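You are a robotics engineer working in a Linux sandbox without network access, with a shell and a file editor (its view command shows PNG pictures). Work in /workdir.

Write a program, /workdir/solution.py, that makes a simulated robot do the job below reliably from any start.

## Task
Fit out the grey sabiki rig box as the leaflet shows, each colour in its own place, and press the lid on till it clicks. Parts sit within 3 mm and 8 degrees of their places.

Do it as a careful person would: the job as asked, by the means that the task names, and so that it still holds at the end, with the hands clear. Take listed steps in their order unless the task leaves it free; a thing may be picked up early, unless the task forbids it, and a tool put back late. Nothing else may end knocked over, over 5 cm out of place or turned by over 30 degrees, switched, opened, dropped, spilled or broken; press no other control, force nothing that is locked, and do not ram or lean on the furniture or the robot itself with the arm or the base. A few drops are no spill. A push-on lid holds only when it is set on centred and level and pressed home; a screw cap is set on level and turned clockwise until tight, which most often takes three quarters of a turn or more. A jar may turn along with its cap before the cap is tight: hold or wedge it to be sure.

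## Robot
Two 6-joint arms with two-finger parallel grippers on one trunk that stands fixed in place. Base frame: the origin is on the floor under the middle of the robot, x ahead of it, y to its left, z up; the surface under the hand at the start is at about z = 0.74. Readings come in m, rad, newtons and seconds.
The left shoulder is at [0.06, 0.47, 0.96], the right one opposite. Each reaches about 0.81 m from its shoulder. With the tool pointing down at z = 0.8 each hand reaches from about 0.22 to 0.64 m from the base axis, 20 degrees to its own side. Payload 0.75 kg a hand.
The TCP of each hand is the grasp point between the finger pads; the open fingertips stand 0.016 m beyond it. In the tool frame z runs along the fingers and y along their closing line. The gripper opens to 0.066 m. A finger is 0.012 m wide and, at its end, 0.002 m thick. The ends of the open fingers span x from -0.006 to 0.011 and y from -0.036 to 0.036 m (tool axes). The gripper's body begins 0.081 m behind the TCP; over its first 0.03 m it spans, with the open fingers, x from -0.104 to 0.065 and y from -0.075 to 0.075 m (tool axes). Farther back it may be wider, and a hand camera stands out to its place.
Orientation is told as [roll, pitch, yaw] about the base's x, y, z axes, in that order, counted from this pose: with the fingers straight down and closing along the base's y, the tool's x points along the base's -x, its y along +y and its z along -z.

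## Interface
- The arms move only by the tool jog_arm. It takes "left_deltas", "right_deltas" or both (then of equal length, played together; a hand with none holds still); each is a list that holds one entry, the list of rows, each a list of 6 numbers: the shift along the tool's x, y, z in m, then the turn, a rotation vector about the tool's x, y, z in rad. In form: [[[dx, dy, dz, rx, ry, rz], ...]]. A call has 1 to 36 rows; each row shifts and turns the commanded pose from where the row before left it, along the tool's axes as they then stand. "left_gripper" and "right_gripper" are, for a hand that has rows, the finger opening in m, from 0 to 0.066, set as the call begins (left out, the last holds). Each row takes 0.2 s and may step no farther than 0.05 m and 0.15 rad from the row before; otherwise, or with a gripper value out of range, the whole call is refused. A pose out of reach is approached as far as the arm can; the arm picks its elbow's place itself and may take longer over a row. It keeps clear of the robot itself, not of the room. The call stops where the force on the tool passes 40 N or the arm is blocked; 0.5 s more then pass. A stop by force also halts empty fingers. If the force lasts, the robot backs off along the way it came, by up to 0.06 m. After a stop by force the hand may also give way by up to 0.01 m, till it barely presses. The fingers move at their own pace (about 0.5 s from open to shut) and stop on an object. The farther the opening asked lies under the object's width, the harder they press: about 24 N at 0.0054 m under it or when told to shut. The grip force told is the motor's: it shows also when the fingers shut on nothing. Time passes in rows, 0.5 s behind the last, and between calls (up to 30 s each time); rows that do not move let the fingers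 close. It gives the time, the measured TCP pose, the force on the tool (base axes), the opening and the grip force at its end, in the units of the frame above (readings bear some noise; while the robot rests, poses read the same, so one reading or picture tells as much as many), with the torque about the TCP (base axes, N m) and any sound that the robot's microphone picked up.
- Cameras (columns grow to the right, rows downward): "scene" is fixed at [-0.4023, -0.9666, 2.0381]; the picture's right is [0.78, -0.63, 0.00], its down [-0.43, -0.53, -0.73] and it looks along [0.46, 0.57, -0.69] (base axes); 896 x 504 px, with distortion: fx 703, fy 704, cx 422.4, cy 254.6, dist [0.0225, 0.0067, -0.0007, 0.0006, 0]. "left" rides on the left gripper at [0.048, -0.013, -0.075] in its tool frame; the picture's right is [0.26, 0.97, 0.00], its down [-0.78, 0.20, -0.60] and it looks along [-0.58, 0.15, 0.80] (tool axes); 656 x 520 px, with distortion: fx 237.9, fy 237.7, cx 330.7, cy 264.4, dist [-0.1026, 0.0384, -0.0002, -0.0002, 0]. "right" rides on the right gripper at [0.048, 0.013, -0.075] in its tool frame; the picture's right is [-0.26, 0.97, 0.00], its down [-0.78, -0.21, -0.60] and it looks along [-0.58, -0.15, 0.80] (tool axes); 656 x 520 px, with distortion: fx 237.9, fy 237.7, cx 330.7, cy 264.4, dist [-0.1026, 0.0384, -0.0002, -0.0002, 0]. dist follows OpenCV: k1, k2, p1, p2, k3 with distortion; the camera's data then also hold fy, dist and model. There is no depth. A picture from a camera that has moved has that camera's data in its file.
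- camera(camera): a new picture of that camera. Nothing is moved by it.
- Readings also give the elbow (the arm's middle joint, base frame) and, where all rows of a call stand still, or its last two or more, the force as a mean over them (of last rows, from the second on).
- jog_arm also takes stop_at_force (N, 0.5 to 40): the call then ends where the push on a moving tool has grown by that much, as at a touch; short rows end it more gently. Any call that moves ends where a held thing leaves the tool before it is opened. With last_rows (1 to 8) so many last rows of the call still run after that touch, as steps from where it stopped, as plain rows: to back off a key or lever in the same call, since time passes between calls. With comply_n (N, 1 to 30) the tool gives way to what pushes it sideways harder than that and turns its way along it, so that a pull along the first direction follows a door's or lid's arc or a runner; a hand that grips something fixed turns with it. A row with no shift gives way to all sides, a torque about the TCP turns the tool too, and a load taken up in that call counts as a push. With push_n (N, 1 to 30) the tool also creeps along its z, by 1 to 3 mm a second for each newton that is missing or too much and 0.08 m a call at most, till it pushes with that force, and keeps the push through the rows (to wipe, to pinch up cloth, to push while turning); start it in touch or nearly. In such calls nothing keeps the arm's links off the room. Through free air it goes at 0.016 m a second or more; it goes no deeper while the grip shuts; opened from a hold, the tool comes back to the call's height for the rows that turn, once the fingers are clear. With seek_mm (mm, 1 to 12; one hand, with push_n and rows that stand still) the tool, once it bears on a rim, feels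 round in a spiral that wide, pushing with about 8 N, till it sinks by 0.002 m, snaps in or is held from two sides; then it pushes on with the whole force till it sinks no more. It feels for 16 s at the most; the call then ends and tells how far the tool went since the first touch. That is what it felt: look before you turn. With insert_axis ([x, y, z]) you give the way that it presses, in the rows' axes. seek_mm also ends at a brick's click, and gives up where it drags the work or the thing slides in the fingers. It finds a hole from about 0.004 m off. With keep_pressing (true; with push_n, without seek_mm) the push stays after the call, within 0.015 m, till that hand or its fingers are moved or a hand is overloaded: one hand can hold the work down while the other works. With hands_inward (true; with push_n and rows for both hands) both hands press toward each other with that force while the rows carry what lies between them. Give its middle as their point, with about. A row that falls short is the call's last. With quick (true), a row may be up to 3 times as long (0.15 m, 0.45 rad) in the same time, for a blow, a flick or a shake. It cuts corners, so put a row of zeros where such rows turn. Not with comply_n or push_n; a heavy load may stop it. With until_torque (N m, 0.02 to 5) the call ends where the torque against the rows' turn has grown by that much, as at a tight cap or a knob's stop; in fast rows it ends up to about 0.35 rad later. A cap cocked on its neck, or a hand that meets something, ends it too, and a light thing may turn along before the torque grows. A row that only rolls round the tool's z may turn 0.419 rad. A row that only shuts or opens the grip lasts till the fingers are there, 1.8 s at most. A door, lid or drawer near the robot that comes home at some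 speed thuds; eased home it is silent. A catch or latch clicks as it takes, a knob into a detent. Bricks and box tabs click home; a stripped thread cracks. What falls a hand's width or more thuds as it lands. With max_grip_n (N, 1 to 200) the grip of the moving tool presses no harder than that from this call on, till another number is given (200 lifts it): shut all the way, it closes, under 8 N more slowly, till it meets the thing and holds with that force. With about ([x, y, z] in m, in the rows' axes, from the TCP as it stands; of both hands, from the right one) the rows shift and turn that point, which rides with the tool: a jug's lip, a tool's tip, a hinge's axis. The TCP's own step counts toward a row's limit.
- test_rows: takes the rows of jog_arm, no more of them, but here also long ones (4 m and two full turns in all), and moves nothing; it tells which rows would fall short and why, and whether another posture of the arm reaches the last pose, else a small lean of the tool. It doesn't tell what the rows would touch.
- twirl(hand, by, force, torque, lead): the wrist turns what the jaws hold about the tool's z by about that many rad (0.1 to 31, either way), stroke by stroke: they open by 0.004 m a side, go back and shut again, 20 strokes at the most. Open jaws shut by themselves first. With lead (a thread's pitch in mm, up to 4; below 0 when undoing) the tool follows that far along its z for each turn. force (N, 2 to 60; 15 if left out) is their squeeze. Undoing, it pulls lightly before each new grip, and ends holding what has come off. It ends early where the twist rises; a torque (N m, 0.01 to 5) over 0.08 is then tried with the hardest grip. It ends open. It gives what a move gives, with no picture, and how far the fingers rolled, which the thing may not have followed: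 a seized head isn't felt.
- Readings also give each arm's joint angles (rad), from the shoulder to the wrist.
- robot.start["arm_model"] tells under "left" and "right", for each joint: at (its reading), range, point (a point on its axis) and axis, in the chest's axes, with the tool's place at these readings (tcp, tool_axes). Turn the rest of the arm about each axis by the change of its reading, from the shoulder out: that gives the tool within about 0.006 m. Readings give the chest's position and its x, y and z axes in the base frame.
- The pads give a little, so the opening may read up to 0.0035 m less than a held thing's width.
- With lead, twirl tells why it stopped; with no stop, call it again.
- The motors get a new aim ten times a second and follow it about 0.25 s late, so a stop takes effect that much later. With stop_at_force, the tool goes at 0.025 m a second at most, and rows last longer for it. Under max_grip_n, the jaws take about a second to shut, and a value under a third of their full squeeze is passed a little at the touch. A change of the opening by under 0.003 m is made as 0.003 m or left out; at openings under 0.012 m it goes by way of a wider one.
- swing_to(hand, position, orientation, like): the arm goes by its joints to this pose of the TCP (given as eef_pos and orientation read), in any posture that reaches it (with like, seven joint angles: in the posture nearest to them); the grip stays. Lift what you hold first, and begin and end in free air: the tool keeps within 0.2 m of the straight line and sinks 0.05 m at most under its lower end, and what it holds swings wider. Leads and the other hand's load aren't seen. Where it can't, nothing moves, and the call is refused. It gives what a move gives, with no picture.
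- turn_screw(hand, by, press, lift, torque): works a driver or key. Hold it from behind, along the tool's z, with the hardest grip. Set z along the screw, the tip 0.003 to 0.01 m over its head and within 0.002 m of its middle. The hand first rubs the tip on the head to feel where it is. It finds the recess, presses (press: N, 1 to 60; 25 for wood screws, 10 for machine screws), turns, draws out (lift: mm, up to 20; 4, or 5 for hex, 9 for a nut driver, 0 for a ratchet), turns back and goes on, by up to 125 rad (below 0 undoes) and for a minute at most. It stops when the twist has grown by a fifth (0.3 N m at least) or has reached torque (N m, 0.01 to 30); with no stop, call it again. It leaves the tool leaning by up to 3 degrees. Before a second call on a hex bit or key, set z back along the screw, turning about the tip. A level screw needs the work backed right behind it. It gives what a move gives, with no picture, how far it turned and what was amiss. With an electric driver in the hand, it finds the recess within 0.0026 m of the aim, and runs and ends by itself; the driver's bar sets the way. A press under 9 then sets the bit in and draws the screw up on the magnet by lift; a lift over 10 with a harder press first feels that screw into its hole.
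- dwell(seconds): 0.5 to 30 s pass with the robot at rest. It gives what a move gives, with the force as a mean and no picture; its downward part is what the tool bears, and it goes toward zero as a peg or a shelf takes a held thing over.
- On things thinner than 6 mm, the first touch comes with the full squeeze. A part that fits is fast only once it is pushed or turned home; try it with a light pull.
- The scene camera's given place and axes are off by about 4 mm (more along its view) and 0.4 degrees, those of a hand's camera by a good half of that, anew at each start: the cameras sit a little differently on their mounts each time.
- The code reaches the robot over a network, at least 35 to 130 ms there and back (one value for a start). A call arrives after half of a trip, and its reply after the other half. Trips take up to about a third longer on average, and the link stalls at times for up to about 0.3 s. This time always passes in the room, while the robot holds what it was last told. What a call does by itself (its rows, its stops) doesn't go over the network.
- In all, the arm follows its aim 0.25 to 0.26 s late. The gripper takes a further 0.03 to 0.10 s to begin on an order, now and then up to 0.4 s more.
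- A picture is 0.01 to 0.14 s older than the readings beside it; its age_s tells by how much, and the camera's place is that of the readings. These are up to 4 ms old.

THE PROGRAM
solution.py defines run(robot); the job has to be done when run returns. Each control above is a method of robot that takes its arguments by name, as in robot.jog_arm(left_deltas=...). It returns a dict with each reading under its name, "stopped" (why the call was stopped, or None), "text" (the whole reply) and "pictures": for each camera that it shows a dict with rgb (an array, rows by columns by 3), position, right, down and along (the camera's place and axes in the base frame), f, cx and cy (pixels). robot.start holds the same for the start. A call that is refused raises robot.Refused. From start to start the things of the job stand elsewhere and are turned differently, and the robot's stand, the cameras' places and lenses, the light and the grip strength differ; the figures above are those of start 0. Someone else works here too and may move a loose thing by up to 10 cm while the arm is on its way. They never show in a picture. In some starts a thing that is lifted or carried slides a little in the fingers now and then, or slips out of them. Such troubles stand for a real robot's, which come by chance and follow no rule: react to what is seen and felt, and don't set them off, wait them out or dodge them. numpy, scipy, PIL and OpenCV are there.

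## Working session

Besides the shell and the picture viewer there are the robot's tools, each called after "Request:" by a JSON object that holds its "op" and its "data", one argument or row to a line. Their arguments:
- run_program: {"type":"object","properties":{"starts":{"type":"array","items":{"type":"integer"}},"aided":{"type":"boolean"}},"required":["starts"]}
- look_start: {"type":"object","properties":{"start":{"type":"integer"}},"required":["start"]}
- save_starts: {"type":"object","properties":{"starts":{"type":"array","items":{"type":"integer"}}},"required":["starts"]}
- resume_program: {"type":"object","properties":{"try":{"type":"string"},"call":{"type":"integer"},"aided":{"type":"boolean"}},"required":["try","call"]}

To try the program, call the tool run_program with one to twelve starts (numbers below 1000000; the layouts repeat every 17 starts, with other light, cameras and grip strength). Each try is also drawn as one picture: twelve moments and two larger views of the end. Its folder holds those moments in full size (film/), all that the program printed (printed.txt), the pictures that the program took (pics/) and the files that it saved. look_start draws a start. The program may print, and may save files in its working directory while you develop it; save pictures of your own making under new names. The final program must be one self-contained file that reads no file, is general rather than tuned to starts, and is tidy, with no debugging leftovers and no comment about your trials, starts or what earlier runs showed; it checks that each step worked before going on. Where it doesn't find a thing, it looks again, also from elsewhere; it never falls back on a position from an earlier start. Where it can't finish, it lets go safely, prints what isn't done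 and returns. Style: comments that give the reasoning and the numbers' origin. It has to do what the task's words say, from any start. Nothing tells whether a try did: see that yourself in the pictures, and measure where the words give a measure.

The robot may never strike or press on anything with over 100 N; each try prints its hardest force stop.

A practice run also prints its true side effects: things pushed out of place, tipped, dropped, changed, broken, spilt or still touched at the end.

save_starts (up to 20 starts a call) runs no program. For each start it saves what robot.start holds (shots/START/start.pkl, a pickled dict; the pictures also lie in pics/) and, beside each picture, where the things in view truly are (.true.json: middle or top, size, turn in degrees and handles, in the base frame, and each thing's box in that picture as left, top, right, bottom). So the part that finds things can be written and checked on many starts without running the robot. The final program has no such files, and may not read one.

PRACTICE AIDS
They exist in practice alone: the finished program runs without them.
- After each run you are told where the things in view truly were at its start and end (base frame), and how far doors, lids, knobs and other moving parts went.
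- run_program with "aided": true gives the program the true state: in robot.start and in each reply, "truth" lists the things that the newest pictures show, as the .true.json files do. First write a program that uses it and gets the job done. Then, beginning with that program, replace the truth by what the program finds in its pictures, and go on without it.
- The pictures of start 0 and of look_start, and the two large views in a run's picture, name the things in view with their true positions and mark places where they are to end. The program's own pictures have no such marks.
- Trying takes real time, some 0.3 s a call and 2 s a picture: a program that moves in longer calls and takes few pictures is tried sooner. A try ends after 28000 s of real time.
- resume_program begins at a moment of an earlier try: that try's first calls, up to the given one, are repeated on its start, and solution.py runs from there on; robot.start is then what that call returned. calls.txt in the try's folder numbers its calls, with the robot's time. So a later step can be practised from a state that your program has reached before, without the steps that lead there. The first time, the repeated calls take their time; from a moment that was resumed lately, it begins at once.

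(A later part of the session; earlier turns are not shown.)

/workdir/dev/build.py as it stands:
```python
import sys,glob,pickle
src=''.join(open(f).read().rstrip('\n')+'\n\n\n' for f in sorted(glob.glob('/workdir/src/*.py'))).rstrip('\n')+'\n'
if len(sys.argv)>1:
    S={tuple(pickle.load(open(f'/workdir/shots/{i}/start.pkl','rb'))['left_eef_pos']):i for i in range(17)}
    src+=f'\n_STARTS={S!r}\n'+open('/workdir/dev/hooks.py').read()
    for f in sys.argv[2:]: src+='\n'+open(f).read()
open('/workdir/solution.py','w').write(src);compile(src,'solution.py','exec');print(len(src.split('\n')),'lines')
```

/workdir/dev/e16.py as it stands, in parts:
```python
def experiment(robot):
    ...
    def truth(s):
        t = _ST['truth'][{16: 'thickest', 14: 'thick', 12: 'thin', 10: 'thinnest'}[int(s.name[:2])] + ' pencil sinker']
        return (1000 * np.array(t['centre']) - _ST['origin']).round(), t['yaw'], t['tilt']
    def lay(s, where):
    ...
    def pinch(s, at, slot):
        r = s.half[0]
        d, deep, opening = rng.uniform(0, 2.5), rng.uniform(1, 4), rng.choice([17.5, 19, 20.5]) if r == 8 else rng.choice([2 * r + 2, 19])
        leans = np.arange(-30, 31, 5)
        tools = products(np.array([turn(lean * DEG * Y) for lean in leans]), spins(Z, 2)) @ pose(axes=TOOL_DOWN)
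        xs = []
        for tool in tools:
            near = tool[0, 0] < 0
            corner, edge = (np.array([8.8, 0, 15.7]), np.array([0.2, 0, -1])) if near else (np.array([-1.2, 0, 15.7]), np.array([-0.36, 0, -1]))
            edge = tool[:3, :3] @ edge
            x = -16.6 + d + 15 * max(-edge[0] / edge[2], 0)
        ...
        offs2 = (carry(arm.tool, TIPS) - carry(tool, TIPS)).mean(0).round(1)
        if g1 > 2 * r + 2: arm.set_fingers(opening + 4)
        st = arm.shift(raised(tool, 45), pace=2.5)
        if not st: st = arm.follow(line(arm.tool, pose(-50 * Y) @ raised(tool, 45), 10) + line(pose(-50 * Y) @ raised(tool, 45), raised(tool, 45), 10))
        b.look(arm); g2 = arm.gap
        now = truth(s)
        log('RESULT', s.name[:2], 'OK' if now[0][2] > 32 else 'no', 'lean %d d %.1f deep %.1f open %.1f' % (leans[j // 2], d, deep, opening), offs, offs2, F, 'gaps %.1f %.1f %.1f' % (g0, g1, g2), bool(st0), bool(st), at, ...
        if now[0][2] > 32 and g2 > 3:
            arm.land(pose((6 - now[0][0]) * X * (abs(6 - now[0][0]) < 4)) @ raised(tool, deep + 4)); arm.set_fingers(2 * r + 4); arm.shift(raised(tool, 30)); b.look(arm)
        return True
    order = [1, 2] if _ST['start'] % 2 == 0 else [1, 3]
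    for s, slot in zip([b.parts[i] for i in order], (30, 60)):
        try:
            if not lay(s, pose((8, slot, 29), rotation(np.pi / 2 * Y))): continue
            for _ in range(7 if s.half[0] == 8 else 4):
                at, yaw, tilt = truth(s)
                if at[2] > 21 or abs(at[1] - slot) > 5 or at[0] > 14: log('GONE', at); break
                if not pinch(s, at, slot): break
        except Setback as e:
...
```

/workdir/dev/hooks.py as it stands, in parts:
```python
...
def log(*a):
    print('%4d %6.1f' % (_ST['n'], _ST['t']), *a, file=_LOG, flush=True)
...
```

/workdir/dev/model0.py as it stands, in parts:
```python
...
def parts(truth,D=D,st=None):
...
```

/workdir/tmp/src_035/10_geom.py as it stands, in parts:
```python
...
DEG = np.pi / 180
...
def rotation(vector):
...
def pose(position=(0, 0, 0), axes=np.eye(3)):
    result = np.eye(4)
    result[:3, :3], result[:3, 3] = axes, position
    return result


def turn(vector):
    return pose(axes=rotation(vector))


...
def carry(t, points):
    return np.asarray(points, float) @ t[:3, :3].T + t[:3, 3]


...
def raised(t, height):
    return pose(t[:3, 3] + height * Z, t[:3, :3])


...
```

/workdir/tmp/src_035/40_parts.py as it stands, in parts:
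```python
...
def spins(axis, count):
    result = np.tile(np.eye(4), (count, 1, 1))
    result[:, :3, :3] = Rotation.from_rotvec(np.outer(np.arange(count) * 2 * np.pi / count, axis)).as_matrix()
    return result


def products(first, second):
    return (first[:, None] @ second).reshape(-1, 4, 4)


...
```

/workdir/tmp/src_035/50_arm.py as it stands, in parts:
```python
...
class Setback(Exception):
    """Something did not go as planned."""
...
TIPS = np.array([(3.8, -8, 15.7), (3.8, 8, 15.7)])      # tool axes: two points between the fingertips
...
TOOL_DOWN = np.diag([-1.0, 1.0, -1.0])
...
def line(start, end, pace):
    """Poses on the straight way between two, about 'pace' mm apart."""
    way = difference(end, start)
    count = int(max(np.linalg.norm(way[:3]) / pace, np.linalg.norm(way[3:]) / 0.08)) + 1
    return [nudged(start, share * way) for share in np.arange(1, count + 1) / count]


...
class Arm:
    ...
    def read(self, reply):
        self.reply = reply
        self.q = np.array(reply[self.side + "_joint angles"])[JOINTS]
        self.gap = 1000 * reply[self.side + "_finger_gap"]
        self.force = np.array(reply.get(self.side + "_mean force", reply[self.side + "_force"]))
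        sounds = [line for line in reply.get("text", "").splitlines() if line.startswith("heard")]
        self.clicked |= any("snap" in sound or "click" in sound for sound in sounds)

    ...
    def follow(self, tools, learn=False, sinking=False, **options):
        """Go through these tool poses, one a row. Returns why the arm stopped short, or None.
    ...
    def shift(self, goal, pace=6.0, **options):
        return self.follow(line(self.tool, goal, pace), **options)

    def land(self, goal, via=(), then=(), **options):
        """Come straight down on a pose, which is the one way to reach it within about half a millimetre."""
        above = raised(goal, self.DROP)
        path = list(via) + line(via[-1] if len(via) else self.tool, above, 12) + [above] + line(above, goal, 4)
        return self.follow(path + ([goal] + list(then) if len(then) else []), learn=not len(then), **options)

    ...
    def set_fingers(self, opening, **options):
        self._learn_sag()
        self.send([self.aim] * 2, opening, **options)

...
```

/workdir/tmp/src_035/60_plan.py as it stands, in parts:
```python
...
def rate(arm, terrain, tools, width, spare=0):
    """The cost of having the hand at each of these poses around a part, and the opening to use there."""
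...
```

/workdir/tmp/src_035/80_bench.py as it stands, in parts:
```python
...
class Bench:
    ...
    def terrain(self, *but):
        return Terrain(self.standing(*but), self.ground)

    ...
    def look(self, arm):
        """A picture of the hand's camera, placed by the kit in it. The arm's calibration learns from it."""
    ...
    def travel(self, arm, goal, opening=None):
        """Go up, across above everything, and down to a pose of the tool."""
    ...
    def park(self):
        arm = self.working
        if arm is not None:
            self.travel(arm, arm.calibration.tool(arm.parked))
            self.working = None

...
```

```bash
cd /workdir && for d in runs/040_*; do echo == $d; grep -h "GONE\|RESULT\|SETBACK\|NO ROOM\|Trace" $d/log.txt | cut -c13-220 | sed 's/RESULT //; s/  */ /g'; done
```

```text
== runs/040_start0
16 OK lean -15 d 0.4 deep 1.9 open 19.0 [-0.3 -0.2 1. ] [-0.2 -0. 1.3] [-3.7 -5.8 5.8] gaps 18.6 14.1 14.1 False False [ 6. 31. 18.] [ 5. 29. 58.] -137.0 90
16 OK lean -15 d 1.4 deep 3.7 open 18.0 [-0.5 0.4 2.7] [-0. 0.9 3.1] [-3. -4.7 5.8] gaps 17.5 14.1 14.1 False False [ 6. 30. 18.] [ 5. 30. 58.] -101.0 90
16 OK lean -15 d 0.9 deep 1.0 open 18.0 [-0.6 -0.8 -0.1] [-0.4 0.1 0.1] [-1.7 -2.5 3.8] gaps 17.1 14.8 14.8 False False [ 9. 30. 14.] [ 8. 30. 57.] -139.0 103
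16 no lean -15 d 2.5 deep 3.8 open 18.0 [1. 0.3 4. ] [2.8 0.2 5.5] [-2.2 -2.2 5.7] gaps 17.1 12.5 0.0 False True [ 7. 31. 15.] [ 8. 31. 14.] -139.0 103
14 no lean -10 d 1.8 deep 1.1 open 19.0 [0.1 0.1 1. ] [ 1.4 1.5 -1.8] [-1.2 0.1 6. ] gaps 19.0 0.0 0.0 False False [ 9. 61. 13.] [16. 60. 11.] 89.0 90
GONE [16. 60. 11.]
== runs/040_start1
16 OK lean 0 d 0.4 deep 1.5 open 18.0 [0.8 0.1 2.3] [ 0.6 -0.7 2.3] [-3.8 2. 7.5] gaps 18.1 14.1 14.2 False False [ 6. 30. 18.] [ 7. 28. 64.] 90.0 90
16 OK lean 0 d 1.1 deep 3.1 open 18.0 [ 0.1 -0.3 3.5] [ 0.3 -0.4 3.5] [0.2 0.3 8. ] gaps 17.3 14.7 14.7 False False [ 6. 30. 15.] [ 6. 31. 58.] 111.0 105
16 OK lean 0 d 0.7 deep 1.6 open 19.0 [ 0.1 -0.3 2. ] [0.9 0.5 0.9] [-1.3 2.1 7.8] gaps 20.0 14.7 14.9 False False [ 5. 30. 15.] [ 7. 28. 59.] 110.0 105
16 OK lean 0 d 0.9 deep 3.8 open 18.0 [-0.7 1. 3.9] [-0.4 0.7 3.9] [-3.2 2.2 6.5] gaps 17.0 14.7 14.7 False False [ 6. 30. 15.] [ 6. 30. 57.] 116.0 109
12 no lean 0 d 1.3 deep 2.6 open 19.0 [-0.1 1.1 3.1] [ 0.7 -0.6 5. ] [-3.2 2.8 9.9] gaps 20.3 0.0 0.0 False False [ 9. 60. 12.] [12. 60. 12.] -137.0 102
12 no lean 0 d 0.1 deep 3.1 open 19.0 [ 0.8 -0.3 3.3] [ 2.8 -0.5 4.9] [-0.4 0.8 8.8] gaps 19.2 0.0 0.0 False False [12. 60. 12.] [13. 59. 12.] 132.0 101
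12 no lean 0 d 1.6 deep 2.1 open 19.0 [-0.4 0.4 1.7] [ 1.2 -0.3 3.9] [ 0. -0.1 7.8] gaps 19.2 0.0 0.0 False False [13. 59. 12.] [14. 59. 12.] 105.0 101
12 no lean 0 d 1.1 deep 3.8 open 14.0 [ 0.7 -0.4 3.8] [ 0.3 0.1 -0.8] [-1.4 0.7 11.3] gaps 14.6 0.0 0.0 False False [14. 59. 12.] [17. 58. 10.] 88.0 90
== runs/040_start14
16 OK lean -5 d 0.4 deep 2.6 open 18.0 [-1.2 0.2 1.8] [-0.5 0.1 3. ] [ 0.8 -0.7 5.9] gaps 18.0 14.4 14.2 False False [ 6. 31. 19.] [ 6. 30. 63.] -81.0 90
16 no lean -5 d 1.8 deep 2.8 open 19.0 [-0.5 0. 2.8] [-0. -0.1 2.8] [0. 0.3 6.5] gaps 20.4 14.8 0.0 False True [ 8. 31. 15.] [ 6. 31. 15.] -142.0 105
16 OK lean -5 d 1.0 deep 2.5 open 18.0 [-0.4 0.6 2.8] [ 0.3 -0.2 2.9] [-5. 4.9 5.7] gaps 18.4 14.8 14.8 False False [ 6. 31. 15.] [ 7. 29. 62.] -142.0 105
16 OK lean -5 d 1.3 deep 1.7 open 18.0 [-1.9 0.4 0.9] [-1.9 0.4 0.9] [-1.9 1.2 6.3] gaps 16.8 15.0 15.0 False False [ 5. 30. 15.] [ 5. 28. 62.] -142.0 105
14 no lean 0 d 0.8 deep 2.9 open 16.0 [ 1.2 -0.1 3.8] [ 1.5 -0.4 3.8] [ 2. -0.4 11.2] gaps 15.2 12.0 0.0 False True [ 9. 61. 14.] [ 8. 62. 13.] 109.0 103
14 no lean 0 d 0.5 deep 3.6 open 16.0 [0.3 0.8 3.9] [ 0.1 -0.5 3.9] [-4.1 3.8 7.3] gaps 15.6 11.2 0.0 False True [ 8. 62. 13.] [10. 60. 14.] 103.0 103
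14 no lean 0 d 2.3 deep 1.4 open 19.0 [-0.6 -0.1 1.9] [ 1.2 -0.9 5.1] [-1.6 2.5 3.7] gaps 18.8 0.0 0.0 False False [10. 60. 14.] [13. 60. 13.] 106.0 101
14 no lean 0 d 2.0 deep 3.8 open 16.0 [-0.7 -0.3 4.4] [-0.1 -0.6 1.8] [-1.2 1.7 9.2] gaps 16.4 0.0 0.0 False False [13. 60. 13.] [19. 60. 11.] 90.0 90
== runs/040_start15
16 OK lean -5 d 1.6 deep 2.6 open 19.0 [-0.9 -0.2 2.8] [-0.7 -0.4 2.2] [-2.3 3. 7.6] gaps 18.5 14.2 14.1 False False [ 5. 31. 19.] [ 6. 30. 62.] -87.0 90
16 OK lean -5 d 0.8 deep 3.1 open 19.0 [ 0.8 -0.5 2.7] [ 1.5 -0.4 2.7] [ 0.4 -0.8 9.4] gaps 20.5 14.0 14.0 False False [ 6. 31. 18.] [ 7. 29. 64.] 82.0 90
16 OK lean -5 d 0.7 deep 2.6 open 19.0 [ 0.1 -0.4 2.1] [ 0.1 -0.4 2.1] [ 0.4 -0.3 9.7] gaps 20.4 14.1 14.1 False False [ 7. 31. 18.] [ 7. 31. 64.] -61.0 90
16 OK lean -5 d 0.9 deep 1.6 open 18.0 [-0.2 -0.3 1. ] [ 0.3 -0.7 0.7] [-6.2 4.8 4.1] gaps 17.0 14.1 14.1 False False [ 6. 30. 18.] [ 7. 28. 65.] -24.0 90
SETBACK it slipped out of the fingers
== runs/040_start2
14 no lean 0 d 1.4 deep 1.8 open 16.0 [0.4 0.7 2.4] [ 2.4 -1.2 5.8] [-4.6 4.4 4.7] gaps 15.7 0.0 0.0 False False [ 9. 60. 13.] [ 9. 61. 13.] 108.0 103
14 no lean 0 d 0.6 deep 2.0 open 16.0 [1. 2.2 1.8] [2.2 0.5 1.8] [0. 1.6 6.7] gaps 16.3 10.9 0.0 False True [ 9. 61. 13.] [12. 61. 13.] 110.0 102
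14 no lean 0 d 0.6 deep 3.8 open 19.0 [ 0.2 -0.4 3.5] [ 1.6 -0.3 1.5] [-1.6 2.4 8.5] gaps 19.2 0.0 0.0 False False [12. 61. 13.] [16. 60. 11.] 92.0 90
GONE [16. 60. 11.]
== runs/040_start7
16 OK lean -5 d 2.0 deep 3.9 open 19.0 [ 0.6 -0.8 3.4] [ 1.2 -0.9 4.1] [-1. 0.2 10.4] gaps 19.2 13.9 13.9 False False [ 6. 31. 18.] [ 5. 30. 54.] 110.0 111
16 OK lean -5 d 0.1 deep 3.3 open 19.0 [ 0.5 -0.2 2.9] [ 0.4 -0.1 3.2] [-0.8 0.6 10.1] gaps 20.1 13.9 13.9 False False [ 6. 30. 18.] [ 6. 30. 62.] 90.0 90
16 no lean -5 d 0.3 deep 1.9 open 18.0 [ 0.8 -1.6 5.4] [ 3.6 -1.6 7.8] [-1.4 1.1 6.5] gaps 17.4 0.0 0.0 False False [ 6. 31. 15.] [13. 29. 14.] 92.0 102
16 no lean -5 d 1.3 deep 1.4 open 18.0 [-0.1 0.8 0.9] [-0.2 -0.2 1.5] [-1.6 1.5 5.7] gaps 18.3 13.9 0.0 False True [13. 29. 14.] [18. 30. 12.] 90.0 90
12 no lean 0 d 1.8 deep 1.2 open 14.0 [ 0.4 -0.7 1. ] [ 1.2 -1.4 4.2] [1.7 0.2 5.4] gaps 13.6 0.0 0.0 False False [ 9. 61. 13.] [ 9. 59. 13.] 109.0 103
12 no lean 0 d 2.0 deep 3.2 open 14.0 [ 0.3 -0. 3.3] [ 1.7 -0.5 5. ] [-1.4 0.7 7.1] gaps 14.3 0.0 0.0 False False [ 9. 59. 13.] [12. 60. 12.] 113.0 102
12 no lean 0 d 0.6 deep 1.9 open 19.0 [ 0.2 -0.4 2.1] [ 2.5 -2.6 3.8] [-2.4 2. 5. ] gaps 18.9 0.0 0.0 False False [12. 60. 12.] [14. 60. 12.] 108.0 101
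12 no lean 0 d 1.6 deep 2.5 open 14.0 [-0.1 -1.2 2.2] [-1.4 -1.5 -0.7] [0.1 0.4 8.8] gaps 13.6 0.0 0.0 False False [14. 60. 12.] [18. 58. 10.] 93.0 90
```

```bash
cd /workdir && python3 - <<'EOF'
s=open('dev/e16.py').read()
i=s.index('    order = [1, 2]')
s=s[:i].replace("d, deep, opening = rng.uniform(0, 2.5), rng.uniform(1, 4), rng.choice([17.5, 19, 20.5]) if r == 8 else rng.choice([2 * r + 2, 19])","d, deep, opening = 0.8, 2.5, 2 * r + 2.4 if r > 6 else 2 * r + 0.5")
s=s.replace("arm.land(pose((6 - now[0][0]) * X * (abs(6 - now[0][0]) < 4)) @ raised(tool, deep + 4)); arm.set_fingers(2 * r + 4); arm.shift(raised(tool, 30))","back = pose((rng.uniform(19, 22) - now[0][0]) * X) @ raised(tool, deep + 4); arm.land(back); arm.set_fingers(2 * r + 4); arm.shift(raised(back, 30))")
s+='''    def shove(s, at, slot):
        d, z, along, far = rng.uniform(0, 4), rng.uniform(2, 7), rng.integers(2), at[0] - 6 + rng.uniform(2, 8)
        tools = products(np.array([turn(lean * DEG * Y) for lean in range(-40, 11, 5)]), spins(Z, 4)[along::2]) @ pose(axes=TOOL_DOWN)
        tip = np.array([(3.8, 0, 15.7) if along else (8.8, 0, 15.7) if t[0, 0] < 0 else (-1.2, 0, 15.7) for t in tools])
        tools[:, :3, 3] = np.array([min(at[0] + 16.5 + d, 42) - 2 * (along == 0), slot, z]) - np.einsum('nij,nj->ni', tools[:, :3, :3], tip)
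        costs = np.array([rate(arm, b.terrain(), pose(25 * Z) @ tools, 0)[0] + 0.15 * (arm is not b.working) - 2 * tools[:, 2, 2] * -1 for arm in b.arms])
        if not np.isfinite(costs.min()): raise Setback('reach')
        i, j = np.unravel_index(costs.argmin(), costs.shape)
        arm, tool = b.arms[i], tools[j]
        b.travel(arm, raised(tool, 26), 0); b.look(arm)
        st0 = arm.land(raised(tool, 20), then=line(raised(tool, 20), tool, 2))
        offs = (carry(arm.tool, TIPS) - carry(tool, TIPS)).mean(0).round(1); F = arm.force.round(1)
        end = pose(-far * X) @ tool
        st = arm.follow(line(tool, end, 1.5), sinking=True, stop_at_force=12)
        offs2 = (carry(arm.tool, TIPS) - carry(end, TIPS)).mean(0).round(1); F2 = arm.force.round(1)
        arm.shift(raised(arm.tool, 30), pace=3); b.look(arm)
        now = truth(s)
        log('RESULT shove', s.name[:2], 'OK' if now[0][0] < 11 else 'no', 'along %d lean %.0f d %.1f z %.1f far %.1f' % (along, np.arccos(-tool[2, 2]) / DEG, d, z, far), offs, F, offs2, F2, bool(st0), bool(st), at, *now)
    for s, slot, tries in zip([b.parts[i] for i in (1, 3 + _ST['start'] % 2)], (30, 60), (9, 5)):
        try:
            if not lay(s, pose((19, slot, 29), rotation(np.pi / 2 * Y))): continue
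            for _ in range(tries):
                at, yaw, tilt = truth(s)
                if at[2] > 21 or abs(at[1] - slot) > 5: log('GONE', at); break
                if at[0] > 10: shove(s, at, slot)
                else: pinch(s, at, slot)
        except Setback as e:
            log('SETBACK', e)
            for arm in b.arms: arm.load = None
    b.park()
'''
open('dev/e17.py','w').write(s)
EOF
python3 dev/build.py dev dev/e17.py
```

```text
2627 lines
```

Request:
{"op": "run_program", "data": {
  "starts": [0,1,7,14,15],
  "aided": true
}}

```text
start 0: the program ran to its end; ended at 345 s after 133 calls; force stops 0; side effects: none; picture: runs/041_start0/film.png
truly, at the start (base frame, m): sinker rack middle [0.323, 0.031, 0.773], turned 87.0 degrees; thinnest pencil sinker middle [0.325, 0.19, 0.783], turned -90.0 degrees; thin pencil sinker middle [0.325, 0.27, 0.783], turned -90.0 degrees; thick pencil sinker middle [0.325, 0.15, 0.783], turned -90.0 degrees; thickest pencil sinker middle [0.325, 0.23, 0.783], turned -90.0 degrees; long divider middle [0.56, -0.29, 0.774], turned -90.0 degrees; short divider middle [0.34, -0.06, 0.775], turned -90.0 degrees; short divider middle [0.34, -0.105, 0.775], turned -90.0 degrees; green bead tube middle [0.562, -0.157, 0.781], turned 79.0 degrees; pink bead tube middle [0.343, -0.268, 0.781], turned -171.0 degrees; snap carton middle [0.64, -0.294, 0.754], turned 102.0 degrees; red rig winder middle [0.465, 0.179, 0.784], turned 0.0 degrees; orange rig winder middle [0.465, 0.281, 0.784], turned 0.0 degrees; yellow rig winder middle [0.465, 0.111, 0.784], turned 0.0 degrees; green rig winder middle [0.465, 0.247, 0.784], turned 0.0 degrees; teal rig winder middle [0.465, 0.315, 0.784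], turned 0.0 degrees
truly, at the end (base frame, m): sinker rack middle [0.448, 0.017, 0.777], turned -90.0 degrees; thinnest pencil sinker middle [0.325, 0.19, 0.783], turned -90.0 degrees; thin pencil sinker middle [0.486, 0.02, 0.771], turned 110.0 degrees; thick pencil sinker middle [0.325, 0.15, 0.783], turned -90.0 degrees; thickest pencil sinker middle [0.497, -0.009, 0.776], turned 90.0 degrees; long divider middle [0.56, -0.289, 0.774], turned -90.0 degrees; short divider middle [0.34, -0.06, 0.775], turned -90.0 degrees; short divider middle [0.34, -0.105, 0.775], turned -90.0 degrees; green bead tube middle [0.562, -0.156, 0.781], turned 79.0 degrees; pink bead tube middle [0.343, -0.268, 0.781], turned -171.0 degrees; snap carton middle [0.64, -0.294, 0.754], turned 102.0 degrees; red rig winder middle [0.465, 0.18, 0.785], turned -180.0 degrees; orange rig winder middle [0.465, 0.282, 0.785], turned -180.0 degrees; yellow rig winder middle [0.465, 0.112, 0.785], turned -180.0 degrees; green rig winder middle [0.465, 0.248, 0.785], turned -180.0 degrees; teal rig winder middle [0.465, 0.316, 0.785], turned -180.0 degrees

start 1: the program ran to its end; ended at 349 s after 145 calls; force stops 0; side effects: none; picture: runs/041_start1/film.png
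truly, at the start (base frame, m): sinker rack middle [0.34, 0.135, 0.773], turned -90.0 degrees; thinnest pencil sinker middle [0.325, 0.29, 0.783], turned -90.0 degrees; thin pencil sinker middle [0.325, 0.37, 0.783], turned -90.0 degrees; thick pencil sinker middle [0.325, 0.25, 0.783], turned -90.0 degrees; thickest pencil sinker middle [0.325, 0.33, 0.783], turned -90.0 degrees; long divider middle [0.56, -0.19, 0.774], turned -90.0 degrees; short divider middle [0.34, 0.04, 0.775], turned -90.0 degrees; short divider middle [0.34, -0.005, 0.775], turned -90.0 degrees; green bead tube middle [0.318, -0.162, 0.781], turned -38.0 degrees; pink bead tube middle [0.372, -0.164, 0.781], turned -87.0 degrees; snap carton middle [0.567, -0.044, 0.782], turned -113.0 degrees; red rig winder middle [0.465, 0.279, 0.784], turned 0.0 degrees; orange rig winder middle [0.465, 0.381, 0.784], turned 0.0 degrees; yellow rig winder middle [0.465, 0.211, 0.784], turned 0.0 degrees; green rig winder middle [0.465, 0.347, 0.784], turned 0.0 degrees; teal rig winder middle [0.465, 0.415, 0.784], turned 0.0 degrees
truly, at the end (base frame, m): sinker rack middle [0.444, 0.118, 0.777], turned -89.0 degrees; thinnest pencil sinker middle [0.493, 0.12, 0.767], turned -91.0 degrees; thin pencil sinker middle [0.32, 0.37, 0.783], turned -90.0 degrees; thick pencil sinker middle [0.32, 0.25, 0.783], turned -90.0 degrees; thickest pencil sinker middle [0.49, 0.091, 0.776], turned 91.0 degrees; long divider middle [0.558, -0.188, 0.774], turned -90.0 degrees; short divider middle [0.337, 0.04, 0.775], turned -90.0 degrees; short divider middle [0.337, -0.005, 0.775], turned -90.0 degrees; green bead tube middle [0.316, -0.162, 0.781], turned -38.0 degrees; pink bead tube middle [0.37, -0.164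, 0.781], turned -87.0 degrees; snap carton middle [0.564, -0.042, 0.782], turned -113.0 degrees; red rig winder middle [0.46, 0.28, 0.784], turned 0.0 degrees; orange rig winder middle [0.46, 0.382, 0.784], turned 0.0 degrees; yellow rig winder middle [0.459, 0.212, 0.785], turned 0.0 degrees; green rig winder middle [0.46, 0.348, 0.784], turned 0.0 degrees; teal rig winder middle [0.459, 0.416, 0.784], turned 0.0 degrees

start 7: the program ran to its end; ended at 485 s after 190 calls; force stops 0; side effects: none; picture: runs/041_start7/film.png
truly, at the start (base frame, m): sinker rack middle [0.388, 0.02, 0.773], turned 92.0 degrees; thinnest pencil sinker middle [0.325, 0.24, 0.783], turned -90.0 degrees; thin pencil sinker middle [0.325, 0.32, 0.783], turned -90.0 degrees; thick pencil sinker middle [0.325, 0.2, 0.783], turned -90.0 degrees; thickest pencil sinker middle [0.325, 0.28, 0.783], turned -90.0 degrees; long divider middle [0.56, -0.24, 0.774], turned -90.0 degrees; short divider middle [0.34, -0.01, 0.775], turned -90.0 degrees; short divider middle [0.34, -0.055, 0.775], turned -90.0 degrees; green bead tube middle [0.317, -0.097, 0.781], turned -87.0 degrees; pink bead tube middle [0.357, -0.115, 0.781], turned -143.0 degrees; snap carton middle [0.351, -0.248, 0.782], turned -155.0 degrees; red rig winder middle [0.465, 0.229, 0.784], turned 0.0 degrees; orange rig winder middle [0.465, 0.331, 0.784], turned 0.0 degrees; yellow rig winder middle [0.465, 0.161, 0.784], turned 0.0 degrees; green rig winder middle [0.465, 0.297, 0.784], turned 0.0 degrees; teal rig winder middle [0.465, 0.365, 0.784], turned 0.0 degrees
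truly, at the end (base frame, m): sinker rack middle [0.447, 0.068, 0.777], turned -89.0 degrees; thin pencil sinker middle [0.325, 0.321, 0.783], turned -90.0 degrees; thick pencil sinker middle [0.325, 0.201, 0.783], turned -90.0 degrees; thickest pencil sinker middle [0.49, 0.041, 0.772], turned 108.0 degrees; long divider middle [0.56, -0.24, 0.774], turned -90.0 degrees; short divider middle [0.34, -0.009, 0.775], turned -90.0 degrees; short divider middle [0.34, -0.054, 0.775], turned -90.0 degrees; green bead tube middle [0.317, -0.096, 0.781], turned -87.0 degrees; pink bead tube middle [0.357, -0.114, 0.781], turned -143.0 degrees; snap carton middle [0.351, -0.247, 0.782], turned -155.0 degrees; red rig winder middle [0.465, 0.23, 0.785], turned 0.0 degrees; orange rig winder middle [0.465, 0.332, 0.785], turned 0.0 degrees; yellow rig winder middle [0.465, 0.162, 0.785], turned 0.0 degrees; green rig winder middle [0.465, 0.298, 0.785], turned 0.0 degrees; teal rig winder middle [0.465, 0.366, 0.785], turned 0.0 degrees; blue rig winder middle [0.465, 0.196, 0.785], turned 0.0 degrees

start 14: the program ran to its end; ended at 365 s after 149 calls; force stops 1, the hardest at 40 N; side effects: none; picture: runs/041_start14/film.png
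truly, at the start (base frame, m): sinker rack middle [0.34, 0.085, 0.773], turned -90.0 degrees; thinnest pencil sinker middle [0.325, 0.24, 0.783], turned -90.0 degrees; thin pencil sinker middle [0.325, 0.32, 0.783], turned -90.0 degrees; thick pencil sinker middle [0.325, 0.2, 0.783], turned -90.0 degrees; thickest pencil sinker middle [0.325, 0.28, 0.783], turned -90.0 degrees; long divider middle [0.56, -0.24, 0.774], turned -90.0 degrees; short divider middle [0.34, -0.01, 0.775], turned -90.0 degrees; short divider middle [0.34, -0.055, 0.775], turned -90.0 degrees; green bead tube middle [0.335, -0.133, 0.781], turned 31.0 degrees; pink bead tube middle [0.384, 0.087, 0.781], turned 61.0 degrees; snap carton middle [0.341, -0.087, 0.782], turned 94.0 degrees; red rig winder middle [0.465, 0.229, 0.784], turned 0.0 degrees; orange rig winder middle [0.465, 0.331, 0.784], turned 0.0 degrees; yellow rig winder middle [0.465, 0.161, 0.784], turned 0.0 degrees; green rig winder middle [0.465, 0.297, 0.784], turned 0.0 degrees; teal rig winder middle [0.465, 0.365, 0.784], turned 0.0 degrees
truly, at the end (base frame, m): sinker rack middle [0.446, 0.068, 0.777], turned -90.0 degrees; thinnest pencil sinker middle [0.321, 0.24, 0.783], turned -90.0 degrees; thin pencil sinker middle [0.489, 0.072, 0.77], turned 137.0 degrees; thick pencil sinker middle [0.321, 0.2, 0.783], turned -90.0 degrees; thickest pencil sinker middle [0.495, 0.04, 0.776], turned -90.0 degrees; long divider middle [0.559, -0.239, 0.774], turned -90.0 degrees; short divider middle [0.337, -0.01, 0.775], turned -90.0 degrees; short divider middle [0.338, -0.055, 0.775], turned -90.0 degrees; green bead tube middle [0.333, -0.133, 0.781], turned 32.0 degrees; pink bead tube middle [0.381, 0.087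, 0.781], turned 61.0 degrees; snap carton middle [0.339, -0.087, 0.782], turned 95.0 degrees; red rig winder middle [0.462, 0.23, 0.785], turned -180.0 degrees; orange rig winder middle [0.459, 0.332, 0.785], turned 0.0 degrees; yellow rig winder middle [0.462, 0.162, 0.785], turned -180.0 degrees; green rig winder middle [0.462, 0.298, 0.785], turned -180.0 degrees; teal rig winder middle [0.46, 0.366, 0.784], turned 0.0 degrees
sinker rack: it slipped out of the fingers

start 15: the program ran to its end; ended at 310 s after 122 calls; force stops 0; side effects: none; picture: runs/041_start15/film.png
truly, at the start (base frame, m): sinker rack middle [0.39, 0.135, 0.773], turned -90.0 degrees; thinnest pencil sinker middle [0.375, 0.29, 0.783], turned -90.0 degrees; thin pencil sinker middle [0.375, 0.37, 0.783], turned -90.0 degrees; thick pencil sinker middle [0.375, 0.25, 0.783], turned -90.0 degrees; thickest pencil sinker middle [0.375, 0.33, 0.783], turned -90.0 degrees; long divider middle [0.61, -0.19, 0.774], turned -90.0 degrees; short divider middle [0.39, 0.04, 0.775], turned -90.0 degrees; short divider middle [0.39, -0.005, 0.775], turned -90.0 degrees; green bead tube middle [0.419, -0.093, 0.781], turned -19.0 degrees; pink bead tube middle [0.447, 0.073, 0.781], turned 91.0 degrees; snap carton middle [0.418, -0.145, 0.782], turned -167.0 degrees; red rig winder middle [0.515, 0.279, 0.784], turned 0.0 degrees; orange rig winder middle [0.515, 0.381, 0.784], turned 0.0 degrees; yellow rig winder middle [0.515, 0.211, 0.784], turned 0.0 degrees; green rig winder middle [0.515, 0.347, 0.784], turned 0.0 degrees; teal rig winder middle [0.515, 0.415, 0.784], turned 0.0 degrees
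truly, at the end (base frame, m): sinker rack middle [0.497, 0.119, 0.777], turned -90.0 degrees; thinnest pencil sinker middle [0.535, 0.122, 0.77], turned -139.0 degrees; thin pencil sinker middle [0.374, 0.37, 0.783], turned -88.0 degrees; thick pencil sinker middle [0.374, 0.25, 0.783], turned -90.0 degrees; thickest pencil sinker middle [0.434, 0.395, 0.78], turned 0.0 degrees; long divider middle [0.61, -0.189, 0.774], turned -90.0 degrees; short divider middle [0.389, 0.04, 0.775], turned -90.0 degrees; short divider middle [0.389, -0.005, 0.775], turned -90.0 degrees; green bead tube middle [0.419, -0.093, 0.781], turned -18.0 degrees; pink bead tube middle [0.446, 0.073, 0.781], turned 91.0 degrees; snap carton middle [0.418, -0.145, 0.782], turned -167.0 degrees; red rig winder middle [0.514, 0.28, 0.785], turned 0.0 degrees; orange rig winder middle [0.514, 0.382, 0.785], turned 0.0 degrees; yellow rig winder middle [0.514, 0.212, 0.785], turned 0.0 degrees; green rig winder middle [0.514, 0.348, 0.785], turned 0.0 degrees; teal rig winder middle [0.514, 0.416, 0.785], turned 0.0 degrees
```

```bash
cd /workdir && for d in runs/041_*; do echo == $d; grep -h "GONE\|RESULT\|SETBACK\|NO ROOM\|Trace" $d/log.txt | cut -c13-220 | sed 's/RESULT //; s/  */ /g; s/False/F/g; s/True/T/g'; done
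```

```text
== runs/041_start0
shove 16 no along 0 lean 30 d 2.5 z 5.6 far 18.5 [ 6.1 -1. 14.8] [-8.9 -9.6 16.7] [22.1 -3.7 14.9] [-2.4 -3.4 1.3] F T [17. 30. 20.] [17. 30. 18.] 90.0 90
shove 16 no along 1 lean 25 d 0.8 z 6.9 far 14.8 [ 7.8 -0.5 10.5] [ 3.1 -1.6 8.9] [22.6 -0.7 10.9] [-1.5 -3.1 0.6] F T [17. 30. 18.] [19. 30. 25.] 179.0 124
GONE [19. 30. 25.]
shove 12 no along 0 lean 25 d 1.1 z 4.8 far 18.6 [3.3 0.8 4.8] [-0.8 2.4 5.1] [14.6 4.9 7.4] [2.8 1. 2.6] F F [17. 60. 10.] [14. 59. 10.] -90.0 90
shove 12 OK along 1 lean 20 d 1.7 z 6.4 far 11.2 [ 1.7 -0.8 4.6] [1.1 0.8 3.7] [5.7 0. 5.5] [-0.8 1. 4.2] F F [14. 59. 10.] [ 7. 60. 13.] -136.0 103
12 no lean -10 d 0.8 deep 2.5 open 14.4 [-1. -0.8 2.1] [ 1.1 -2.5 4.6] [-3.1 3.6 5.1] gaps 14.1 0.0 0.0 F F [ 7. 60. 13.] [11. 59. 12.] 134.0 101
shove 12 OK along 1 lean 20 d 0.6 z 5.8 far 11.3 [ 1.3 -0.1 5. ] [-3. 3.4 5.3] [6.3 0.1 4.9] [-1.4 2.6 3.1] F F [11. 59. 12.] [ 4. 60. 13.] 142.0 105
12 no lean -10 d 0.8 deep 2.5 open 14.4 [1.5 1.5 1.4] [ 2. -0.2 3.6] [-2.8 2.6 4.3] gaps 14.1 0.0 0.0 F F [ 4. 60. 13.] [ 6. 60. 13.] 110.0 104
== runs/041_start1
shove 16 no along 0 lean 10 d 0.3 z 2.9 far 18.2 [ 6. 4.9 12.9] [-7.9 9.5 19.5] [21.6 6.5 12.4] [ 1.3 -0.7 0.4] F T [17. 30. 18.] [17. 30. 18.] 90.0 90
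shove 16 no along 0 lean 10 d 3.5 z 6.2 far 19.0 [ 1.6 -3.9 9.4] [-2.1 0. 8.2] [19.6 -5.2 9.7] [ 2.6 -2.3 0.8] F T [17. 30. 18.] [16. 31. 19.] 92.0 92
shove 16 no along 1 lean 10 d 3.1 z 7.0 far 16.8 [5.4 0.7 5.7] [1.3 0.3 5.7] [22.2 0.2 5.4] [ 2.2 -2.4 0.7] F T [16. 31. 19.] [19. 31. 28.] 129.0 141
GONE [19. 31. 28.]
shove 10 no along 1 lean 5 d 2.0 z 2.7 far 19.2 [ 1. -0.5 7.4] [-9.3 6.8 13.2] [19.4 -0.4 7.6] [ 0.1 -0.6 0.9] F T [18. 63. 9.] [18. 63. 9.] -89.0 90
shove 10 no along 0 lean 5 d 3.9 z 4.4 far 19.5 [ 1.1 -1.2 17.3] [-14.2 10.9 24. ] [21. -0.6 18.4] [ 1.8 -0.9 1.3] F T [18. 63. 9.] [18. 62. 9.] -90.0 90
shove 10 no along 1 lean 5 d 2.3 z 4.6 far 14.4 [1. 0.5 4.7] [-3.2 3.5 8.1] [14.9 2. 3.9] [ 1.8 -1. 1.4] F T [18. 62. 9.] [17. 61. 9.] -89.0 90
shove 10 no along 1 lean 5 d 1.8 z 6.6 far 15.0 [ 1.4 -0.7 4.3] [1. 0.9 4.2] [11. 3.1 1.7] [ 0.8 -0.5 0.6] F T [17. 61. 9.] [12. 61. 9.] -91.0 90
shove 10 no along 1 lean 0 d 0.2 z 2.2 far 11.1 [-0.6 -1.2 10.5] [-8. 6.3 17.3] [10.8 -0.9 11.4] [ 0.7 -1.1 3.6] F T [12. 61. 9.] [13. 60. 9.] -91.0 90
== runs/041_start14
shove 16 no along 0 lean 20 d 3.6 z 2.8 far 16.0 [ 1.5 -1.5 17.8] [-12.9 11. 20.3] [16.8 0.4 17.9] [ 4.8 -2.5 10. ] F F [19. 31. 18.] [19. 30. 19.] -100.0 94
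shove 16 no along 0 lean 20 d 2.2 z 5.9 far 20.7 [ 3.3 2.2 14.8] [-12.5 10.1 18.9] [21.6 7.6 14.1] [ 5.3 -0.5 7.3] F F [19. 30. 19.] [18. 30. 18.] -90.0 90
shove 16 no along 1 lean 20 d 1.5 z 3.3 far 19.6 [ 7.7 -1.5 14.8] [-3.1 3.9 12.5] [27.7 -2.1 15.5] [ 2.2 -2.1 1.1] F T [18. 30. 18.] [21. 30. 26.] -149.0 129
GONE [21. 30. 26.]
shove 12 no along 0 lean 15 d 2.1 z 5.4 far 14.7 [1.4 1.7 0.9] [-0.7 0.3 5.3] [11.8 4.3 1.4] [ 6.2 -3.6 2.2] F F [18. 58. 10.] [12. 62. 10.] 86.0 90
shove 12 OK along 0 lean 10 d 4.0 z 2.6 far 10.1 [ 1.4 -3. 8.2] [ 1.3 -1.1 7.5] [ 2.5 -0.9 4.4] [ 6.4 -6.3 9.1] F F [12. 62. 10.] [ 1. 61. 13.] 119.0 105
12 no lean 0 d 0.8 deep 2.5 open 14.4 [-0.8 0.3 3.3] [ 0.3 -0.1 4.5] [-6.5 6.3 7.6] gaps 14.4 0.0 0.0 F F [ 1. 61. 13.] [ 5. 61. 13.] 109.0 103
12 no lean 0 d 0.8 deep 2.5 open 14.4 [0.2 0.6 3.1] [1.3 0. 4.2] [1. 0.2 7.2] gaps 14.2 0.0 0.0 F F [ 5. 61. 13.] [ 7. 61. 12.] 110.0 103
12 no lean 0 d 0.8 deep 2.5 open 14.4 [ 0.3 -0.9 3.1] [ 0.2 -0.9 4.6] [ 1. -0.5 9.8] gaps 13.6 0.0 0.0 F F [ 7. 61. 12.] [ 9. 62. 12.] 137.0 102
== runs/041_start15
SETBACK a finger came down on something
shove 10 no along 0 lean 15 d 0.4 z 5.8 far 15.0 [1.9 0.2 2. ] [ 1.7 -1.3 2.3] [ 7. -2.4 3.7] [ 2.7 -1.1 4. ] F F [17. 63. 9.] [14. 61. 9.] -85.0 90
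shove 10 OK along 0 lean 10 d 1.8 z 5.1 far 14.2 [ 1.3 -0.6 1.7] [-1.5 2.3 1.7] [6.3 2.4 0.5] [ 4.9 -2. 2.6] F F [14. 61. 9.] [ 3. 61. 12.] -136.0 104
10 OK lean 0 d 0.8 deep 2.5 open 10.5 [-0.7 1. -1.2] [-0.7 1. -1.2] [-3.1 2. 2.7] gaps 10.0 8.5 8.5 F F [ 3. 61. 12.] [ 7. 61. 61.] -135.0 103
shove 10 OK along 1 lean 15 d 0.7 z 6.2 far 18.3 [ 0.7 -0.1 5.3] [-3.3 2.8 6.8] [7.1 2.6 4.7] [-2.3 3.4 3.6] F F [17. 60. 9.] [ 3. 62. 12.] -122.0 104
10 no lean 0 d 0.8 deep 2.5 open 10.5 [1.3 0.5 0.5] [ 1.6 -0.3 1.7] [0.3 0.1 0.8] gaps 10.0 0.0 0.0 F F [ 3. 62. 12.] [ 5. 62. 12.] -139.0 103
== runs/041_start7
shove 16 no along 1 lean 20 d 3.9 z 6.7 far 16.8 [2.4 0.7 5.5] [-2.3 3.2 8.6] [19.9 0.5 6.2] [-1.8 2.6 0.2] F T [17. 30. 18.] [16. 30. 12.] 90.0 90
shove 16 OK along 1 lean 20 d 2.2 z 2.3 far 17.9 [ 5.8 -1.2 9.9] [2.1 0.9 8.5] [14.1 0.4 10.9] [ 2.6 -0.9 7.2] F F [16. 30. 12.] [10. 31. 14.] 108.0 103
16 OK lean -5 d 0.8 deep 2.5 open 18.4 [-0.3 0.6 1.9] [-0.6 -0.9 1.6] [-4.1 4.2 6. ] gaps 18.0 14.6 14.6 F F [10. 31. 14.] [ 8. 33. 54.] 109.0 103
shove 16 no along 1 lean 20 d 0.8 z 4.0 far 22.6 [ 5.4 0.4 10.3] [0.7 0. 8.1] [17. 1.5 10.2] [ 5.4 -1.9 6.2] F F [23. 31. 12.] [15. 31. 12.] 90.0 90
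shove 16 no along 0 lean 20 d 1.6 z 5.3 far 13.5 [4.1 2.5 7. ] [-3.7 3.6 6.6] [16.1 4.9 8.4] [ 7.4 -5. 2.2] F F [15. 31. 12.] [15. 31. 12.] 90.0 90
shove 16 OK along 0 lean 20 d 3.8 z 6.2 far 12.5 [3.6 1.1 5.1] [0.7 1.3 4.6] [7.5 0.9 5.3] [-1.7 3.5 4.3] F F [15. 31. 12.] [ 6. 31. 15.] 111.0 105
16 OK lean -5 d 0.8 deep 2.5 open 18.4 [0.3 0.2 2.1] [0.5 0.1 2.4] [ 0.8 -0.3 8.7] gaps 18.3 14.6 14.6 F F [ 6. 31. 15.] [ 5. 31. 58.] 112.0 105
shove 16 no along 0 lean 20 d 2.8 z 6.0 far 17.2 [ 2. -1.5 13.7] [-9.3 7.4 16. ] [14.3 3.5 7.1] [ 5.4 -1.4 -0.1] F F [19. 31. 12.] [15. 31. 12.] 90.0 90
shove 16 OK along 1 lean 20 d 2.2 z 6.7 far 12.1 [3.2 0.7 6.9] [-1.2 3.6 7.8] [9.2 0.4 8. ] [0. 1.2 5. ] F F [15. 31. 12.] [10. 31. 14.] 108.0 102
shove 10 OK along 0 lean 15 d 2.3 z 3.1 far 17.5 [ 1.5 -0.5 3.2] [-0.6 0.3 4.1] [7.6 0.5 2.6] [2.1 0.3 0.8] F F [17. 61. 9.] [ 4. 62. 12.] -139.0 104
10 OK lean 0 d 0.8 deep 2.5 open 10.5 [-0.3 0.4 0.1] [-0.3 0.4 0.1] [-0.5 0.8 1.8] gaps 9.9 8.7 8.7 F F [ 4. 62. 12.] [ 6. 61. 61.] -140.0 103
shove 10 OK along 1 lean 15 d 1.3 z 5.0 far 15.3 [ 1.6 -0.6 6.2] [-1.4 1.9 8.2] [6.6 2. 6.2] [-1.7 3.1 3.3] F F [19. 62. 9.] [10. 63. 11.] -110.0 102
10 no lean 0 d 0.8 deep 2.5 open 10.5 [ 0.2 -0.4 2.9] [ 1.7 -0.1 2.6] [-2. 2.3 3.6] gaps 10.2 0.0 0.0 F F [10. 63. 11.] [11. 62. 11.] -103.0 102
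shove 10 OK along 0 lean 10 d 0.8 z 5.4 far 12.9 [0.5 0.3 0.5] [-2.1 2.4 4.3] [9.9 1.8 0.6] [ 0.9 -0.3 -0.1] F T [11. 62. 11.] [ 4. 61. 12.] -98.0 104
```

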